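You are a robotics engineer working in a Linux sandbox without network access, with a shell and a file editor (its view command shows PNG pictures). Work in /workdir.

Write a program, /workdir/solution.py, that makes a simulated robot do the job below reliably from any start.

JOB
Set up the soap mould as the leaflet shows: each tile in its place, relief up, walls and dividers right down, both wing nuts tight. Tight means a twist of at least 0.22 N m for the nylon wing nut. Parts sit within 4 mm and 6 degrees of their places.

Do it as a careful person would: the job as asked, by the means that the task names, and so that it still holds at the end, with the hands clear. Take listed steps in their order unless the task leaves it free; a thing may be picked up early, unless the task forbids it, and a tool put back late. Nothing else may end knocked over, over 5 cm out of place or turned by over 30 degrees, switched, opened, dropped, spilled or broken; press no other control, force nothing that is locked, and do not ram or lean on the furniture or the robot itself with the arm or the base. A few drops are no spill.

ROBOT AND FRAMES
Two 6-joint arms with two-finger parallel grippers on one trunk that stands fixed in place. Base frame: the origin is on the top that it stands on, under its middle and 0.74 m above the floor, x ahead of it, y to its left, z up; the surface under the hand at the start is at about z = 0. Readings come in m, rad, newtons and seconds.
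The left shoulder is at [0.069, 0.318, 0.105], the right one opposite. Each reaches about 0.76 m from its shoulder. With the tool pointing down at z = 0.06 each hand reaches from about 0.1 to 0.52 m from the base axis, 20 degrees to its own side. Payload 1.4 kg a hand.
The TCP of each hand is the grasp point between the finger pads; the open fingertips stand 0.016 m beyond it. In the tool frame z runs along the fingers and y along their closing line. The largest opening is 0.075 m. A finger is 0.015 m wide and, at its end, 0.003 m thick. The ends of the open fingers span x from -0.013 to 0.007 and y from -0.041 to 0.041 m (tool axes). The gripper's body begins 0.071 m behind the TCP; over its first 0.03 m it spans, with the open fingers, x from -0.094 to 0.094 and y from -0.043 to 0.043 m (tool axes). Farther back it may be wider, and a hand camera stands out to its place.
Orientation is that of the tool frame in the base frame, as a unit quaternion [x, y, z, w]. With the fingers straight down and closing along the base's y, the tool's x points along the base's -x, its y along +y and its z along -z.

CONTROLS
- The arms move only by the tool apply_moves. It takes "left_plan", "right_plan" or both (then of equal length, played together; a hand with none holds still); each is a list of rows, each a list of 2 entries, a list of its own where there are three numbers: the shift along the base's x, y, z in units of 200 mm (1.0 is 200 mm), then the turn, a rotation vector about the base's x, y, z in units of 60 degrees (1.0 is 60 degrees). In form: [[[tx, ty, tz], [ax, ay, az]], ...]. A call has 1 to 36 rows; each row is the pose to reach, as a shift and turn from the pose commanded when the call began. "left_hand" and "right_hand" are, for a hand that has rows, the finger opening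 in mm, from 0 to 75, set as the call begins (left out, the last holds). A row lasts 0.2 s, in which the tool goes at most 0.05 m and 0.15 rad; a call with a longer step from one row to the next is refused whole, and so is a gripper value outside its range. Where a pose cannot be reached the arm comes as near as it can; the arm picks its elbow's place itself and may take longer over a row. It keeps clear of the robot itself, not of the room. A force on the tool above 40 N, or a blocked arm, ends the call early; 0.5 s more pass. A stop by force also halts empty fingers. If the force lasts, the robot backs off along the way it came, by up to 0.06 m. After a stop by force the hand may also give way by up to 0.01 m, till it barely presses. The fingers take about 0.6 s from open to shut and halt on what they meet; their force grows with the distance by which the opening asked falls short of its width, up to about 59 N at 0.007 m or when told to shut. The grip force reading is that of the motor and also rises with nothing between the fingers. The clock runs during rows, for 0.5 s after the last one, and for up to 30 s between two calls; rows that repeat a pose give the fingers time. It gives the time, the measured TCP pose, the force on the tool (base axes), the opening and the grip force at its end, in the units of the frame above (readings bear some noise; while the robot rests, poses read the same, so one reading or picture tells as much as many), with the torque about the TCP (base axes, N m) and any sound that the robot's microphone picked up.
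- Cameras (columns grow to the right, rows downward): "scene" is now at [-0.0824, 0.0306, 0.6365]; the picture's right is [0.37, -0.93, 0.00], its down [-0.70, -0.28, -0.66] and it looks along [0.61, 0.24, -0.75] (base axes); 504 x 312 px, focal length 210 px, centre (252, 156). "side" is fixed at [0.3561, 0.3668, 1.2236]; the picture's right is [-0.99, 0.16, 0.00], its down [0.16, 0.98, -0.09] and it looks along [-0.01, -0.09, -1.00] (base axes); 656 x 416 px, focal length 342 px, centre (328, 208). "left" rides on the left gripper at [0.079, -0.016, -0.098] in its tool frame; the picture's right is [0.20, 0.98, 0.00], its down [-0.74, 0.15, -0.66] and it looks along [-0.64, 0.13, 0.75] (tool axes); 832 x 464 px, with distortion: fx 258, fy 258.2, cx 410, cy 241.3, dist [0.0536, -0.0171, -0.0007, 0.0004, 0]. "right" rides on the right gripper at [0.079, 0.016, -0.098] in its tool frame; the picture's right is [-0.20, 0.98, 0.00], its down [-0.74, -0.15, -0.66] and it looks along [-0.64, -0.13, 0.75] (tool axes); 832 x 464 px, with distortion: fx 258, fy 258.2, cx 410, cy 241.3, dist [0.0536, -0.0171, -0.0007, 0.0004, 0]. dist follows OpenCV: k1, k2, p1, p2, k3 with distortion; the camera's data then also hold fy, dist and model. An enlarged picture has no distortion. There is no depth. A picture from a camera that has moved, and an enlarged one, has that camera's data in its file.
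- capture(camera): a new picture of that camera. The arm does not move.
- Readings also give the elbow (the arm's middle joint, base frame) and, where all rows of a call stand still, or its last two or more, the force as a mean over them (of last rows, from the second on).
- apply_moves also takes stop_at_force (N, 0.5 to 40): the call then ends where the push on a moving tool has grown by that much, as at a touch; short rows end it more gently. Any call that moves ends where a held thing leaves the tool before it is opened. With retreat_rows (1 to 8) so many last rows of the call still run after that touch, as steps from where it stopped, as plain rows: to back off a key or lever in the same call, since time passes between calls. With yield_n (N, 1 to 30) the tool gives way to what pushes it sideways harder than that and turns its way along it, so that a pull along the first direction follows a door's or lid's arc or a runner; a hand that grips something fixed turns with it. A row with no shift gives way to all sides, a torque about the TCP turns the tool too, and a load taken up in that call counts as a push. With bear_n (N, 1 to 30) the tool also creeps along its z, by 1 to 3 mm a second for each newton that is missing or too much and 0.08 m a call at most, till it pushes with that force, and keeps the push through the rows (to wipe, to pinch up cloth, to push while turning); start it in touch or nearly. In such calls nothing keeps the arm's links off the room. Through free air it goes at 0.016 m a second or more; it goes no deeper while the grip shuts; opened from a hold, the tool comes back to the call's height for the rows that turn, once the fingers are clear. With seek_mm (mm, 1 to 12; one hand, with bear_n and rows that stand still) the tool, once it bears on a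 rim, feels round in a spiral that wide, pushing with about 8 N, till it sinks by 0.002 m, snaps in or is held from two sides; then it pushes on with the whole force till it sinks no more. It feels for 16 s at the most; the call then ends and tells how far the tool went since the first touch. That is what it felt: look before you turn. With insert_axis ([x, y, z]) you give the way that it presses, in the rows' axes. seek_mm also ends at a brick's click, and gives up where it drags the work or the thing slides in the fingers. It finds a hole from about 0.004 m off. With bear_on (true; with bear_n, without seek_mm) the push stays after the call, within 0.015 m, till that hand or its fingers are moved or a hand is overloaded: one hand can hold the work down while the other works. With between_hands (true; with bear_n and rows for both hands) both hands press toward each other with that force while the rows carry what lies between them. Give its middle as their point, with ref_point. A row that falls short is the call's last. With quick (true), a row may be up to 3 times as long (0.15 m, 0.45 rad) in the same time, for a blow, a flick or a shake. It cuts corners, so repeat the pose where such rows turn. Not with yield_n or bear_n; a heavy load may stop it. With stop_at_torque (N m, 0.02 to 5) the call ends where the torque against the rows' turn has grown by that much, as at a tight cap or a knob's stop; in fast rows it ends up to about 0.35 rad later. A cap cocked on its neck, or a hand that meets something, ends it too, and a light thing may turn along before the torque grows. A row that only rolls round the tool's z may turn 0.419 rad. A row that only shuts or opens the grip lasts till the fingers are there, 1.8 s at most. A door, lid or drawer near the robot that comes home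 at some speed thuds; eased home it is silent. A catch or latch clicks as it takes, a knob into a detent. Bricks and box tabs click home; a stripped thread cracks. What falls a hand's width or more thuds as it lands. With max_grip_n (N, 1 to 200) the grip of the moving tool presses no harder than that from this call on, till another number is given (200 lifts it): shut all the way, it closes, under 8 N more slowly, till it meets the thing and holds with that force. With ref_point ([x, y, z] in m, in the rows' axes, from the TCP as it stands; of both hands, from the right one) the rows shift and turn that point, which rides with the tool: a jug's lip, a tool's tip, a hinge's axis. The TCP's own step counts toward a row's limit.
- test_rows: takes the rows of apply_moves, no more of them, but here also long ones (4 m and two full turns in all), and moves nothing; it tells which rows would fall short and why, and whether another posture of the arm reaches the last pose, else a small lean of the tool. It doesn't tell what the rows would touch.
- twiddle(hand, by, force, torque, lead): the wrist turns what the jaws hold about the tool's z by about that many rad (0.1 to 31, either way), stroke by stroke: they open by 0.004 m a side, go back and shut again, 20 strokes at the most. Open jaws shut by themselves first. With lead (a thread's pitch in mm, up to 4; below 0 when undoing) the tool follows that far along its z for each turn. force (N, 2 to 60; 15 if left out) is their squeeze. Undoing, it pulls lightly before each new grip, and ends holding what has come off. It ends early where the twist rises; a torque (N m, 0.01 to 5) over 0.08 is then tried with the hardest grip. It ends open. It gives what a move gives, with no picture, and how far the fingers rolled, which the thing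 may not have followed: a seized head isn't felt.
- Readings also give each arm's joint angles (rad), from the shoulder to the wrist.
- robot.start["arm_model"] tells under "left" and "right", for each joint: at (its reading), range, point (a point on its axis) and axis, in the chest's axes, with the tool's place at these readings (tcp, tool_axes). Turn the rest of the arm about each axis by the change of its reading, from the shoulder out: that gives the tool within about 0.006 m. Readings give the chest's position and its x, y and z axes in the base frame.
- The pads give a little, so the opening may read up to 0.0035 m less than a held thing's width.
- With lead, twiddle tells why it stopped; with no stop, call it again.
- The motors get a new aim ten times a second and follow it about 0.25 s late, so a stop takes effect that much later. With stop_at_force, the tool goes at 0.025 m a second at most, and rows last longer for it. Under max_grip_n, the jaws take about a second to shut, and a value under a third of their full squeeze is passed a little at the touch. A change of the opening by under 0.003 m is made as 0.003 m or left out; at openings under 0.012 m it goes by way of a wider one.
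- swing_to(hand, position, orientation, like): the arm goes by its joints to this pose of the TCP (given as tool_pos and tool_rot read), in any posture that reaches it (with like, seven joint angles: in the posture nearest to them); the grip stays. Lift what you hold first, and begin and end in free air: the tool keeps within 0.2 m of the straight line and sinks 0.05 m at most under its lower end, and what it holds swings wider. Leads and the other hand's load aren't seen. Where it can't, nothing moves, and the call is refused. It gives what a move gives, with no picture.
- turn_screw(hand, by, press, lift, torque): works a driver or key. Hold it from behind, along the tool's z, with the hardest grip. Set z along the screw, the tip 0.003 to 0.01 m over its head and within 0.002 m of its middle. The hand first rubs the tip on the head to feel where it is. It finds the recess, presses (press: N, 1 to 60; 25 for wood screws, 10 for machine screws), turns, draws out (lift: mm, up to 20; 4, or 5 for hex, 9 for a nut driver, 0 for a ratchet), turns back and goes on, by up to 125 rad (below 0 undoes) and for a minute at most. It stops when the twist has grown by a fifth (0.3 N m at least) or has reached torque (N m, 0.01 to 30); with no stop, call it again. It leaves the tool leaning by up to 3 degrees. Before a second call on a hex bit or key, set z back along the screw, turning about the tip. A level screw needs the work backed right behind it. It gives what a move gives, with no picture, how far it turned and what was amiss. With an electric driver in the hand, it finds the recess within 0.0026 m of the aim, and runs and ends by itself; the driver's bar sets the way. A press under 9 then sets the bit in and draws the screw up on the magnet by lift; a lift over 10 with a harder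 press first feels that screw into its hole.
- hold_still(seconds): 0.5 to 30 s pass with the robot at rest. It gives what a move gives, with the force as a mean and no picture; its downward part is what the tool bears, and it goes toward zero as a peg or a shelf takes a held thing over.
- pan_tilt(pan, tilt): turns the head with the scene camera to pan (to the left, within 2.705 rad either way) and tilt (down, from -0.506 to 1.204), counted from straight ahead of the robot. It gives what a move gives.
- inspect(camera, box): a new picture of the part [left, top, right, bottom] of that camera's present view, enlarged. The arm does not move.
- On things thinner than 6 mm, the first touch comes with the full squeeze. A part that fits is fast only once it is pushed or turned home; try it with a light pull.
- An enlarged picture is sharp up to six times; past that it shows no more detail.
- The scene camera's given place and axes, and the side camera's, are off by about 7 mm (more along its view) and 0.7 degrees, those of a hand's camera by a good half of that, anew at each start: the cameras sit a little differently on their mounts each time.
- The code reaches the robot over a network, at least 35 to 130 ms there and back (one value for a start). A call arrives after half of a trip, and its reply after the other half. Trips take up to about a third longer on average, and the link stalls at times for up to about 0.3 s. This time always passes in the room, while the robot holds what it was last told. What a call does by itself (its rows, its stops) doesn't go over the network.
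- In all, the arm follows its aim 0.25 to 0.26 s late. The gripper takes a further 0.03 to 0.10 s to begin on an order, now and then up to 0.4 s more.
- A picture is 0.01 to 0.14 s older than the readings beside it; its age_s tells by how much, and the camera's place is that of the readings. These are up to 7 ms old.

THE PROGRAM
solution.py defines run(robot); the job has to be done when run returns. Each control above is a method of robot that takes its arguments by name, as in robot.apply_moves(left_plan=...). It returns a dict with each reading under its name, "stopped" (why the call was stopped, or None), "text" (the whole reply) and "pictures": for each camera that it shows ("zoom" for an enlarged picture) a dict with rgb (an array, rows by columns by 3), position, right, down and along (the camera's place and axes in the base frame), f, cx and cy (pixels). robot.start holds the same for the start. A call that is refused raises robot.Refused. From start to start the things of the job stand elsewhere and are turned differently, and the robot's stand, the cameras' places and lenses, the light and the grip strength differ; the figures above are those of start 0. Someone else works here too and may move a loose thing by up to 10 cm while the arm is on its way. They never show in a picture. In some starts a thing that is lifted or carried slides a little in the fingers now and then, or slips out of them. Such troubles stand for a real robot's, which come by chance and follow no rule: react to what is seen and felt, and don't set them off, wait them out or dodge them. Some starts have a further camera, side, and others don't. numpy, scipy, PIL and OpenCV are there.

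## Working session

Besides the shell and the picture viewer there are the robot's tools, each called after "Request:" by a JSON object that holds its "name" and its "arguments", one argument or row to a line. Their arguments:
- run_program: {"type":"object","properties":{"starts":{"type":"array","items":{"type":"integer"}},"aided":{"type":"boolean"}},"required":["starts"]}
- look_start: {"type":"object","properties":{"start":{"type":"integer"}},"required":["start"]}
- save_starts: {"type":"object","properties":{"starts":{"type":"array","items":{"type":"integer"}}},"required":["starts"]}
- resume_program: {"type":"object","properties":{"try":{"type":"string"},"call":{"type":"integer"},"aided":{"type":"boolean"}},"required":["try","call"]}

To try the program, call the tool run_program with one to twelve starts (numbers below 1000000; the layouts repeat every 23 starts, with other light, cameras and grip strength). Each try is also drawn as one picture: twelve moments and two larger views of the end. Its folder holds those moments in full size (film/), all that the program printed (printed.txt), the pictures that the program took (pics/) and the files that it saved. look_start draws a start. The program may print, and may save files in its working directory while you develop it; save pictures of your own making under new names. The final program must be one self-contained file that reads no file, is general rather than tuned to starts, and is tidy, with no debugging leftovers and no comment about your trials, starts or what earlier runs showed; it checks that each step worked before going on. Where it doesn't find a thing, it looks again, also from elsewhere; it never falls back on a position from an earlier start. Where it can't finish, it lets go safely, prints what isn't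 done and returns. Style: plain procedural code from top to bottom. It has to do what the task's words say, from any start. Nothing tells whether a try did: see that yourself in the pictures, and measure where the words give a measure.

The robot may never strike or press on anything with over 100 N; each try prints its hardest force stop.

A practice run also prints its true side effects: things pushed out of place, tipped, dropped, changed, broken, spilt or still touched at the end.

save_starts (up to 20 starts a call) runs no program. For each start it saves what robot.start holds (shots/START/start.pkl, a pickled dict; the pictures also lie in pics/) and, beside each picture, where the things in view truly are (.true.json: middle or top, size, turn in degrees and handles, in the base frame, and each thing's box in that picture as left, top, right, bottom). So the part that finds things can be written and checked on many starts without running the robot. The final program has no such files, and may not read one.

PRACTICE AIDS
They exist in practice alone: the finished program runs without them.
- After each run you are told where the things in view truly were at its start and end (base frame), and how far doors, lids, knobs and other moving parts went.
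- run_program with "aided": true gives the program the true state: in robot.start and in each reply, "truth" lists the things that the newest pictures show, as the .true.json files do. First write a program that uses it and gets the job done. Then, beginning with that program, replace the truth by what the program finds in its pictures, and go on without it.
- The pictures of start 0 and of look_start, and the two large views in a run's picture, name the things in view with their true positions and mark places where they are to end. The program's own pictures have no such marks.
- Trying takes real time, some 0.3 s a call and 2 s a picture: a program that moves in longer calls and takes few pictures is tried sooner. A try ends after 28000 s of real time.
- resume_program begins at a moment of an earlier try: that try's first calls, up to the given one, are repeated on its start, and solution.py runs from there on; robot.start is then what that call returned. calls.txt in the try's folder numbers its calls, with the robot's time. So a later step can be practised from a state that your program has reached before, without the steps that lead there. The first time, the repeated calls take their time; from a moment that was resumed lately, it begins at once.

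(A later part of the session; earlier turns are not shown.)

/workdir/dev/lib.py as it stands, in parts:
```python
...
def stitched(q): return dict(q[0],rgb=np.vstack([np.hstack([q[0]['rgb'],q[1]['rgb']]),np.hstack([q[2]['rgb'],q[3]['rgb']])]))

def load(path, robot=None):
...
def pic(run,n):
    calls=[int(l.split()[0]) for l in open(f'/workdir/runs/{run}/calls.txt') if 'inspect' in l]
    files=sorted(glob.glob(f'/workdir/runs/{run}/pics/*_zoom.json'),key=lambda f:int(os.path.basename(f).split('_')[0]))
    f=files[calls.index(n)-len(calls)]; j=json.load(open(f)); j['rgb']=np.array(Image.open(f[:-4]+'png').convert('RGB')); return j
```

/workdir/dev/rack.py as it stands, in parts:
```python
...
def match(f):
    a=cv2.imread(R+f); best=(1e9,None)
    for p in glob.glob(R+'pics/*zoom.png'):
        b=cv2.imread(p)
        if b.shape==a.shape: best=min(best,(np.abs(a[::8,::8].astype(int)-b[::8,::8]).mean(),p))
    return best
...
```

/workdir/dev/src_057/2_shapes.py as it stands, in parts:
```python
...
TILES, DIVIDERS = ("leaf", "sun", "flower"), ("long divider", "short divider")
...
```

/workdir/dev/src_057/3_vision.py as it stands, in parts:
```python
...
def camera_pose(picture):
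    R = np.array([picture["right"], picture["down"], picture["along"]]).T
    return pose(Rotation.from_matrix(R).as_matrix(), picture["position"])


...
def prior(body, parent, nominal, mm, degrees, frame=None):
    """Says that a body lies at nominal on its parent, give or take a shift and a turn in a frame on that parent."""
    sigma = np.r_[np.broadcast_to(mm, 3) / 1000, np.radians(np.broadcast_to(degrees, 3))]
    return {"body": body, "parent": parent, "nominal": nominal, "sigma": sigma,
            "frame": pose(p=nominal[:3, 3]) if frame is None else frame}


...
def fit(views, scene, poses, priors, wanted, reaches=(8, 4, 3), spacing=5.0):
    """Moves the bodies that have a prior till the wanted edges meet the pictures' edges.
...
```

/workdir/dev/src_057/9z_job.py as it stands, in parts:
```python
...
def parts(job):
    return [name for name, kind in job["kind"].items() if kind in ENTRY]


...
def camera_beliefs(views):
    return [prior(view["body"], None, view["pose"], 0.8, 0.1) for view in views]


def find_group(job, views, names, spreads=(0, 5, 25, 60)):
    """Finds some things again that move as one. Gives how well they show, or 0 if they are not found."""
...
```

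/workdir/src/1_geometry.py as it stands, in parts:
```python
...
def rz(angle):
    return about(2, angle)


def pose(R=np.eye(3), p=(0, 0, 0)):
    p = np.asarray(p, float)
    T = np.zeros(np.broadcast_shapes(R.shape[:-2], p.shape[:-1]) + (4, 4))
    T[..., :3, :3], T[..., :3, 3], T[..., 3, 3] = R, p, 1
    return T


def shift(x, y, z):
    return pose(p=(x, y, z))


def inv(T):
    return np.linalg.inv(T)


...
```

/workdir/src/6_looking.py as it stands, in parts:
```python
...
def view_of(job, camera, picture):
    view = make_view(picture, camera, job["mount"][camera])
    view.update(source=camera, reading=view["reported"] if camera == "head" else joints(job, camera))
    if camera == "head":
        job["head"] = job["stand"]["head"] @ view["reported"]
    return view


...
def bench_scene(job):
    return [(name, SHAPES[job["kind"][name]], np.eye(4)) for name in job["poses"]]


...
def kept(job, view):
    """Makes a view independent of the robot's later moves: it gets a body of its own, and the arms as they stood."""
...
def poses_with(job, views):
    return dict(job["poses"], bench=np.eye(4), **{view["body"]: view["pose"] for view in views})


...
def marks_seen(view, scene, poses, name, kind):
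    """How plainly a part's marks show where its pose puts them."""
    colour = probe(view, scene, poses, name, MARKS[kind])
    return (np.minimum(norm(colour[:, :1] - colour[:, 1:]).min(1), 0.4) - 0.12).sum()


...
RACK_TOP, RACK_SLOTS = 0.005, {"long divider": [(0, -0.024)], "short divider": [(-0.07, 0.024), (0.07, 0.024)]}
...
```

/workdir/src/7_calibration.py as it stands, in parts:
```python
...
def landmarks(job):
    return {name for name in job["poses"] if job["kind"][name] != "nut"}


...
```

View /workdir/dev/a.png

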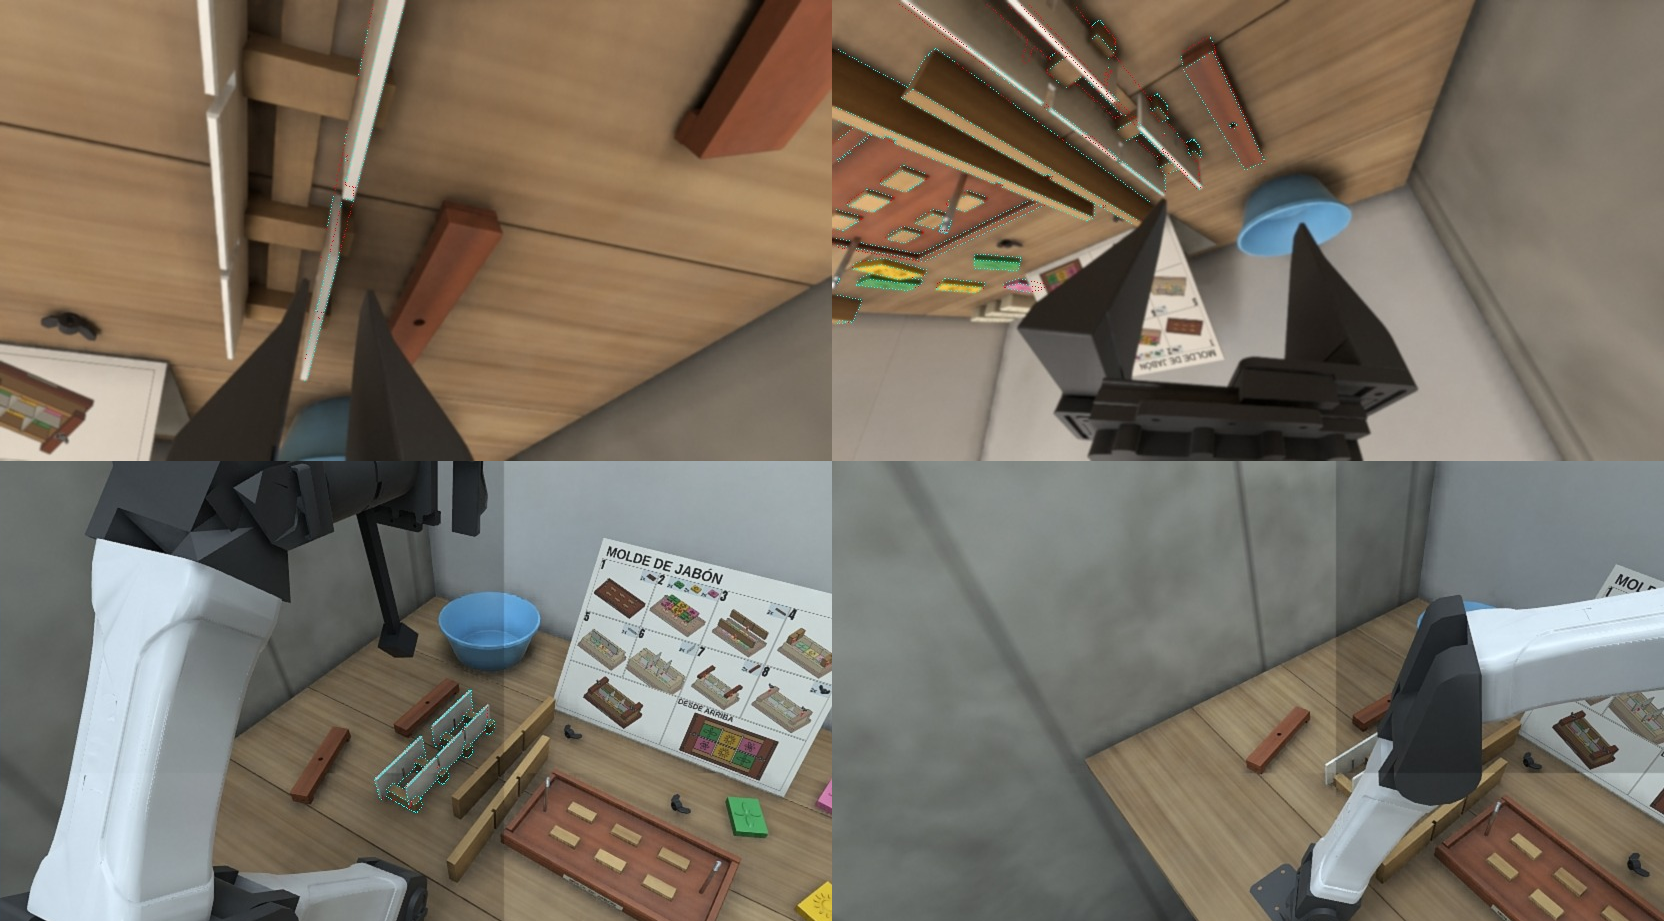

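```bash
cd /workdir && sed -n 25,40p runs/064_start135/calls.txt | cut -c1-160; ls runs/064_start135/pics | sed -n 40,70p | tr '\n' ' '; cat src/5_motion.py
```

```text
25 27.6 s inspect
26 27.6 s inspect
27 27.7 s inspect
28 56.6 s apply_moves
29 56.6 s inspect
30 57.8 s apply_moves
31 57.9 s inspect
32 61.8 s apply_moves
33 64.8 s apply_moves
34 64.8 s inspect
35 69.2 s apply_moves
36 69.2 s inspect
37 75.5 s apply_moves
38 75.6 s inspect
39 79.6 s apply_moves
40 79.6 s inspect
031_zoom.png 034_zoom.json 034_zoom.png 036_zoom.json 036_zoom.png 040_zoom.json 040_zoom.png 043_zoom.json 043_zoom.png 046_zoom.json 046_zoom.png 048_zoom.json 048_zoom.png 051_zoom.json 051_zoom.png 054_zoom.json 054_zoom.png 057_zoom.json 057_zoom.png 060_zoom.json 060_zoom.png 063_zoom.json 063_zoom.png 065_zoom.json 065_zoom.png 067_zoom.json 067_zoom.png 071_zoom.json 071_zoom.png 074_zoom.json 074_zoom.png 
# ---------------------------------------------------------------- moving

OUT_OF_REACH = "out of reach"


class Setback(Exception):
    """A step did not work; the message says what was seen or felt."""


def note(job, reply):
    job["now"].update(reply)
    return reply


def read_pose(job, arm):
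    return pose(Rotation.from_quat(job["now"][arm + "_tool_rot"]).as_matrix(), job["now"][arm + "_tool_pos"])


def joints(job, arm):
    return inverse(arm, read_pose(job, arm))[0]


def tool(job, arm):
    return tool_for(job, arm, joints(job, arm))


def opening(job, arm):
    return job["now"][arm + "_opening"]


def aim(job, arm):
    """Where the tool was last told to go."""
    return tool_for(job, arm, job["command"][arm])


def rows_between(arm, a, b):
    """Joint angles that lead from a to b in steps that a row can take."""
    d = offset(forward(arm, b), forward(arm, a))
    steps = np.linspace(a, b, int(max(norm(d[:3]) / 0.044, norm(d[3:]) / 0.135, np.abs(b - a).max() / 0.3)) + 2)
    return [b] if len(steps) == 2 else [q for pair in zip(steps, steps[1:]) for q in rows_between(arm, *pair)]


def play(job, arm, path, jaws=None, **options):
    """Sends the arm through a list of joint angles, a row each. Gives the reason if it was stopped or fell short."""
    path = [job["command"][arm]] + [np.clip(q, Q_LOW + 0.005, Q_HIGH - 0.005) for q in path]
    rows = path[:1] + [q for pair in zip(path, path[1:]) for q in rows_between(arm, *pair)]
    if jaws is not None:
        options[arm + "_hand"] = float(np.clip(jaws * 1000, 0, 75))
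    for first in range(0, len(rows) - 1, 36):
        poses = forward(arm, rows[first:first + 37])
        plan = [(offset(T, poses[0]) / np.repeat([0.2, np.pi / 3], 3)).reshape(2, 3).tolist() for T in poses[1:]]
        stopped = note(job, job["robot"].apply_moves(**{arm + "_plan": plan}, **options))["stopped"]
        if OUT_OF_REACH in job["now"]["text"] and np.abs(joints(job, arm) - rows[first + len(plan)]).max() > 0.12:
            stopped = stopped or OUT_OF_REACH
        job["command"][arm] = joints(job, arm) if stopped else rows[first + len(plan)]
        if stopped or OUT_OF_REACH in job["now"]["text"]:
            job["adrift"].add(arm)
        held = job["held"]
        if held and held["arm"] == arm:
            job["poses"][held["name"]] = tool(job, arm) @ held["in_hand"]
            if opening(job, arm) < held["least_opening"]:
                job["held"] = None
                job["doubted"].add(held["name"])
                raise Setback(f"the {job['kind'][held['name']]} slipped out of the fingers")
        if stopped:
            return stopped
    return None


def line(start, end, step):
    d = offset(end, start)
    n = int(max(norm(d[:3]), 0.2 * norm(d[3:])) / step - 1e-6) + 1
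    return [nudged(start, d * k / n) for k in range(1, n + 1)]


def glide(job, arm, targets, step=0.015, **options):
    """Moves the tool along straight lines through the targets."""
    corners = [aim(job, arm)] + list(targets)
    poses = [T for a, b in zip(corners, corners[1:]) for T in line(a, b, step)]
    return play(job, arm, joints_for(job, arm, np.array(poses))[0], **options)


def set_jaws(job, arm, width, force=200):
    play(job, arm, [job["command"][arm]], jaws=width, max_grip_n=force)


def lag(job, arm):
    """How far the aim lies beyond the tool, which weight and friction hold back."""
    limit = np.repeat([0.016, 0.08], 3)
    return np.clip(offset(aim(job, arm), tool(job, arm)), -limit, limit)


def reach(job, arm, target, **options):
    return glide(job, arm, [nudged(target, lag(job, arm))], **options)


def move_by(job, arm, x=0.0, y=0.0, z=0.0, **options):
    return glide(job, arm, [shift(x, y, z) @ aim(job, arm)], **options)


def line_up(job, arm, target, points, within, way=(0, 0, -1), trim=None):
    """Comes at the target along way, again and again, till the points that ride with the tool land within so much."""
    trim, way, forces = lag(job, arm) if trim is None else trim, np.array(way, float), []
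    for n in range(9):
        near = nudged(target, trim)
        stopped = glide(job, arm, [pose(p=-0.009 * way) @ near, near], step=0.006)
        forces.append(np.array(job["now"][arm + "_force"]))
        if stopped or norm(forces[-1] - forces[0]) > 10:
            raise Setback(f"the {arm} hand meets something while lining up")
        error = offset(target, tool(job, arm))
        misses = error[:3] + np.cross(error[3:], points - target[:3, 3])
        if norm(np.cross(misses, way)).max() < within * (1 + 0.12 * n) and abs(error[:3] @ way) < 0.003:
            break
        trim = trim + error * (0.8 if n < 2 else 0.5)
    job["hanging"] = {"force": job["now"][arm + "_force"][2], "lag": lag(job, arm)}


def bearing_force(job, arm):
    """How much harder the tool is pushed up than when it last hung free."""
    return job["now"][arm + "_force"][2] - job["hanging"]["force"]


def lower(job, arm, target, press=4.0):
    """Lowers the tool to the target, pressing lightly where it hangs back. Gives how far above it ends."""
    for n in range(6):
        error = offset(target, tool(job, arm))
        if n and (error[2] > -0.001 or bearing_force(job, arm) > press or lag(job, arm)[2] < -0.0155):
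            break
        down = max(error[2] - 0.0005, -0.004) if n else error[2]
        deeper = nudged(aim(job, arm), np.r_[error[:2] / 2, down, error[3:] / 2])
        if glide(job, arm, [deeper], step=0.005, stop_at_force=20):
            break
    return tool(job, arm)[2, 3] - target[2, 3]


def ease_off(job, arm, lean=(0, 0, 0)):
    """Takes the load off the tool, but for a light push the way of lean."""
    glide(job, arm, [shift(0, 0, 0.001) @ pose(p=lean) @ tool(job, arm)])


def holds(job, arm):
    return job["held"] is not None and job["held"]["arm"] == arm


def travel(job, arm, q, jaws=None):
    """Takes the arm to the joint angles q, clear of all things. An idle other arm is put to rest first."""
    other, held = other_arm(arm), job["held"]
    if not holds(job, other) and np.abs(q - Q_REST).max() > 0.01:
        rest(job, other)
    job["out"].add(arm)
    job["joint_error"][arm] = job["calibration"][arm]
    balls, around = hand_balls(arm, opening(job, arm)), obstacles(job, [held["name"]] if holds(job, arm) else [])
    if holds(job, arm):
        balls = np.vstack([balls, part_balls(job["kind"][held["name"]], held["in_hand"])])
    if other in job["out"]:
        around["blocks"] = (around["blocks"] + hand_blocks(tool(job, other), opening(job, other))
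                            + link_blocks(job, other, joints(job, other)))
    path, room = route(job, arm, job["command"][arm], q, balls, around)
    tools = tool_for(job, arm, path)
    turn = np.abs(np.diff(path, axis=0)).max(1)
    gone = np.maximum(norm(np.diff(tools[:, :3, 3], axis=0)), 0.3 * turn) / np.clip(room[1:], 0.012, 0.036)
    time = np.r_[0, np.cumsum(gone + 1e-6)]
    rows = np.array([np.interp(np.linspace(0, time[-1], int(time[-1]) + 2)[1:], time, angles) for angles in path.T]).T
    stopped = play(job, arm, list(rows) + [q], jaws=jaws)
    if stopped:
        raise Setback(f"the {arm} arm was stopped on its way: {stopped}")
    if arm in job["adrift"] and room[-1] > 0.008:
        T, like = forward(arm, q), np.insert(q, 2, 0).tolist()
        position, orientation = T[:3, 3].tolist(), Rotation.from_matrix(T[:3, :3]).as_quat().tolist()
        try:
            note(job, job["robot"].swing_to(hand=arm, position=position, orientation=orientation, like=like))
            job["adrift"].discard(arm)
        except job["robot"].Refused:
            pass


def travel_to(job, arm, T, jaws=None):
    job["joint_error"][arm] = job["calibration"][arm]
    travel(job, arm, np.clip(joints_for(job, arm, T)[0], Q_LOW + 0.01, Q_HIGH - 0.01), jaws)


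def rest(job, arm):
    if arm in job["out"]:
        travel(job, arm, Q_REST)
        job["out"].discard(arm)
```

```bash
cd /workdir && cat > dev/k1.py <<'E'
exec(open('/workdir/dev/lib.py').read())
import re
def hand_views(run, arms=('left',)):
    path=sorted(glob.glob(f'/workdir/runs/{run}/state_*.pkl'))[0]; job=load(path); views=[]
    job['joint_error']=dict(job['calibration'])
    for l in open(f'/workdir/runs/{run}/trace.txt'):
        m=re.match(r'(\d+) fit anchored x\d+ (left|right)',l)
        if m and int(m[1])<=int(path[-8:-4]) and m[2] in arms:
            p=pic(run,int(m[1])); arm=m[2]
            T=camera_pose(p)@inv(job['nominal mount'][arm])
            job['now'][arm+'_tool_pos']=T[:3,3]; job['now'][arm+'_tool_rot']=Rotation.from_matrix(T[:3,:3]).as_quat(); job['now']['time']=int(m[1])
            v=kept(job,view_of(job,arm,p))
            r=fit([v],bench_scene(job),poses_with(job,[v]),[prior(v['body'],None,v['pose'],2,0.4)],landmarks(job),(6,4,3))
            views.append(dict(v,pose=r['poses'][v['body']]))
    return job,views
if __name__=='__main__':
  for run in sys.argv[1:]:
    run=os.path.basename(run.rstrip('/'))
    job,views=hand_views(run)
    names = ["rack"] + [name for name in parts(job) if job["kind"][name] in DIVIDERS]
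    slots = [np.eye(4)] + [shift(x, y, RACK_TOP) for kind in DIVIDERS for x, y in RACK_SLOTS[kind]]
    out=[]; t=time.time()
    for turn in (0,np.pi):
        rack=job['poses']['rack']@pose(rz(turn))
        trial = dict(job, poses=dict(job["poses"], **{name: rack @ slot for name, slot in zip(names, slots)}))
        m=find_group(trial,views,names,(0,5))
        sc=bench_scene(trial); r=fit(views,sc,poses_with(trial,views),camera_beliefs(views),set(names),(3,),3.0)
        out.append(f"{m:.2f} [{' '.join(f'''{r['share'][n]:.2f}/{r['count'][n]}''' for n in names)}]")
    print(run,*out,f'{time.time()-t:.0f}s',flush=True)
E
(python dev/k1.py runs/064* runs/057* > dev/o1.txt 2>&1 &) ; python dev/k1.py runs/056* runs/054* > dev/o2.txt 2>&1; sleep 5; cat dev/o1.txt dev/o2.txt
```

```text
064_start134 0.88 [0.88/543 0.89/595 0.95/220 0.79/268] 0.63 [0.76/604 0.56/477 0.50/280 0.59/387] 4s
064_start135 0.63 [0.73/752 0.60/679 0.51/293 0.58/374] 0.79 [0.77/760 0.75/652 0.88/461 0.81/239] 4s
064_start136 0.79 [0.75/822 0.89/266 0.83/511 0.77/195] 0.71 [0.76/860 0.69/574 0.74/172 0.57/126] 3s
064_start137 0.81 [0.78/675 0.86/657 0.89/394 0.66/262] 0.57 [0.70/601 0.54/662 0.50/255 0.51/435] 3s
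064_start138 0.82 [0.84/1538 0.76/826 0.91/457 0.82/440] 0.74 [0.85/1539 0.70/871 0.68/332 0.67/505] 3s
064_start139 0.81 [0.77/646 0.91/497 0.88/238 0.72/460] 0.63 [0.74/664 0.55/707 0.63/426 0.61/51] 3s
057_start127 0.85 [0.85/671 0.79/368 0.88/317 0.91/338] 0.70 [0.82/659 0.65/629 0.74/254 0.43/151] 3s
057_start128 0.80 [0.87/601 0.80/585 0.77/287 0.71/218] 0.65 [0.84/590 0.55/455 0.54/237 0.61/393] 4s
057_start130 0.81 [0.72/406 0.84/358 0.96/263 0.78/151] 0.60 [0.73/387 0.58/374 0.58/284 0.44/127] 3s
057_start131 0.81 [0.76/1070 0.92/1251 0.78/592 0.76/624] 0.60 [0.71/1091 0.49/1189 0.74/553 0.59/836] 8s
057_start132 0.92 [0.89/642 0.96/863 0.95/348 0.97/354] 0.67 [0.83/690 0.57/689 0.59/468 0.60/422] 4s
057_start133 0.87 [0.86/1374 0.90/776 0.88/491 0.81/367] 0.72 [0.86/1239 0.59/802 0.80/338 0.52/556] 4s
056_start121 0.80 [0.80/882 0.82/884 0.87/445 0.73/615] 0.58 [0.73/770 0.52/1083 0.61/486 0.46/470] 4s
056_start122 0.84 [0.86/1062 0.81/795 0.90/279 0.82/436] 0.70 [0.86/1044 0.67/655 0.57/479 0.57/385] 4s
056_start123 0.83 [0.84/1426 0.90/852 0.70/466 0.86/460] 0.67 [0.78/1429 0.57/814 0.70/449 0.52/509] 4s
056_start124 0.79 [0.75/831 0.90/899 0.78/646 0.67/396] 0.53 [0.62/747 0.46/1026 0.54/304 0.50/662] 5s
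056_start125 0.89 [0.83/780 0.92/579 0.97/576 0.85/401] 0.64 [0.79/753 0.57/912 0.73/316 0.50/323] 4s
056_start126 0.87 [0.89/1666 0.89/736 0.89/579 0.74/371] 0.74 [0.87/1569 0.59/851 0.76/295 0.61/511] 3s
054_start115 0.84 [0.80/1391 0.86/854 0.88/674 0.89/377] 0.62 [0.72/1460 0.59/1012 0.53/391 0.51/573] 5s
054_start116 0.75 [0.79/800 0.83/723 0.75/225 0.67/502] 0.57 [0.70/781 0.53/685 0.58/437 0.40/323] 3s
054_start117 0.88 [0.88/930 0.84/541 0.94/331 0.88/421] 0.71 [0.87/907 0.60/731 0.47/273 0.69/319] 3s
054_start118 0.92 [0.90/1112 0.96/858 0.94/484 0.92/342] 0.76 [0.89/1125 0.67/773 0.78/395 0.75/529] 3s
054_start119 0.87 [0.87/687 0.93/546 0.88/472 0.83/391] 0.57 [0.76/582 0.55/847 0.62/202 0.42/500] 4s
054_start120 0.88 [0.86/1065 0.89/786 0.96/428 0.82/331] 0.72 [0.81/1097 0.67/740 0.62/348 0.70/458] 3s
```

```bash
cd /workdir && cat > dev/k2.py <<'E'
__name__='x'
exec(open('/workdir/dev/k1.py').read())
def head_views(run,job):
    calls=[int(l.split()[0]) for l in open(f'/workdir/runs/{run}/calls.txt') if 'inspect' in l][:16]
    vs=[]
    for k in range(4):
        p=stitched([pic(run,n) for n in calls[4*k:4*k+4]]); job['now']['time']=k
        v=view_of(job,'head',p)
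        vs.append(dict(v,body=f'head{k}',pose=job['head']))
    return vs
for run in sys.argv[1:]:
    run=os.path.basename(run.rstrip('/'))
    job,views=hand_views(run)
    hv=head_views(run,job)
    names = ["rack"] + [name for name in parts(job) if job["kind"][name] in DIVIDERS]
    slots = [np.eye(4)] + [shift(x, y, RACK_TOP) for kind in DIVIDERS for x, y in RACK_SLOTS[kind]]
    out=[]; t=time.time()
    for turn in (0,np.pi):
        rack=job['poses']['rack']@pose(rz(turn))
        trial = dict(job, poses=dict(job["poses"], **{name: rack @ slot for name, slot in zip(names, slots)}))
        m=find_group(trial,views,names,(0,5))
        sc=bench_scene(trial)
        mk=lambda vs:[sum(marks_seen(v,sc,poses_with(trial,[v]),n,job['kind'][n]) for v in vs) for n in names[1:]]
        out.append(f"{m:.2f} hand {np.round(mk(views),1)} head {np.round(mk(hv[1:3]),1)}")
    print(run,' | '.join(out),flush=True)
E
(python dev/k2.py runs/064* runs/057* > dev/o1.txt 2>&1 &) ; python dev/k2.py runs/056* runs/054* > dev/o2.txt 2>&1; sleep 8; cat dev/o1.txt dev/o2.txt
```

```text
064_start134 0.88 hand [2.8 0.4 0.1] head [1.1 1.7 1.8] | 0.63 hand [-2.3 -0.4 -0.5] head [-1.5 -0.7 -0.8]
064_start135 0.63 hand [-2.3 -1.1 -0.7] head [-1.6 -0.8 -0.8] | 0.79 hand [ 3.3  0.8 -0.3] head [1.1 1.9 0.7]
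064_start136 0.79 hand [ 1.   1.5 -0.2] head [-0.6  0.   0.2] | 0.71 hand [-1.6 -0.4 -0.4] head [-1.2 -0.5 -0.4]
064_start137 0.81 hand [4.3 1.  0.4] head [-0.6  1.   0.7] | 0.57 hand [-1.1 -0.2 -0.5] head [-1.5 -0.6 -0.7]
064_start138 0.82 hand [2.2 0.5 1.1] head [1.3 2.2 0.9] | 0.74 hand [-3.8 -0.7 -0.8] head [-1.3 -0.2 -0.7]
064_start139 0.81 hand [2.2 0.  1.8] head [-0.4  0.7  0.2] | 0.63 hand [-1.4 -0.6  0. ] head [-1.5 -0.7 -0.6]
057_start127 0.85 hand [1.2 0.5 2.1] head [-0.4  0.3  0.1] | 0.70 hand [-1.7 -0.2 -0.4] head [-1.2 -0.6 -0.9]
057_start128 0.80 hand [0.8 0.5 0.3] head [1.1 2.  1.8] | 0.65 hand [-2.  -0.7 -0.9] head [-1.6 -0.6 -0.7]
057_start130 0.81 hand [0.8 1.  0.4] head [ 0.2 -0.   0.4] | 0.60 hand [-0.4 -0.6 -0.4] head [-1.2 -0.8 -0.5]
057_start131 0.81 hand [3.7 1.5 1.5] head [-0.6  0.7  0.1] | 0.60 hand [-2.9 -0.8 -1.2] head [-1.4 -0.5 -0.5]
057_start132 0.92 hand [2.7 1.5 2.5] head [1.3 1.4 1.8] | 0.67 hand [-3.  -1.2 -0.7] head [-1.4 -0.2 -0.7]
057_start133 0.87 hand [1.  1.8 0.5] head [-0.6 -0.1  0.7] | 0.72 hand [-2.2 -0.6 -1.5] head [-1.4 -0.5 -0.8]
056_start121 0.80 hand [3.1 1.  3.2] head [-0.1  0.2 -0.2] | 0.58 hand [-2.8 -0.9 -0.7] head [-1.5 -0.7 -0.8]
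056_start122 0.84 hand [3.1 1.1 2.4] head [0.9 0.4 0. ] | 0.70 hand [-1.8 -0.8 -0.7] head [-1.3 -0.6 -0.7]
056_start123 0.83 hand [7.  1.9 2.6] head [0.9 1.  1.2] | 0.67 hand [-2.5 -0.7 -1. ] head [-1.3 -0.5 -0.7]
056_start124 0.79 hand [5.9 1.6 1. ] head [-0.4  0.3 -0.1] | 0.53 hand [-2.1 -0.4 -0.6] head [-1.4 -0.7 -0.7]
056_start125 0.89 hand [2.  1.9 2.5] head [0.2 2.  0.3] | 0.64 hand [-2.4 -0.4 -0.7] head [-1.2 -0.5 -0.8]
056_start126 0.87 hand [2.5 2.7 1.1] head [-1.5 -0.4 -0.6] | 0.74 hand [-4.1 -0.8 -1. ] head [-1.3 -0.5 -0.7]
054_start115 0.84 hand [4.4 2.1 0.2] head [2.6 1.9 2. ] | 0.62 hand [-3.8 -1.1 -1.3] head [-1.5 -0.3 -0.8]
054_start116 0.75 hand [ 2.7 -0.   2.7] head [0.4 0.4 0.5] | 0.57 hand [-1.7 -0.8 -0.4] head [-1.4 -0.6 -0.6]
054_start117 0.88 hand [0.7 1.1 3.4] head [1.7 1.7 1.1] | 0.71 hand [-1.8 -1.  -0.6] head [-1.3 -0.8 -0.7]
054_start118 0.92 hand [2.8 2.4 2.5] head [0.8 1.9 1.5] | 0.76 hand [-3.2 -1.3 -1.6] head [-1.6 -0.4 -0.7]
054_start119 0.87 hand [2.3 1.7 0.6] head [-0.6  0.3 -0.4] | 0.57 hand [-2.6 -0.2 -0.8] head [-1.5 -0.5 -0.4]
054_start120 0.88 hand [2.1 0.9 0.8] head [0.6 1.6 1.1] | 0.72 hand [-2.7 -1.1 -0.9] head [-1.4 -0.5 -0.7]
```

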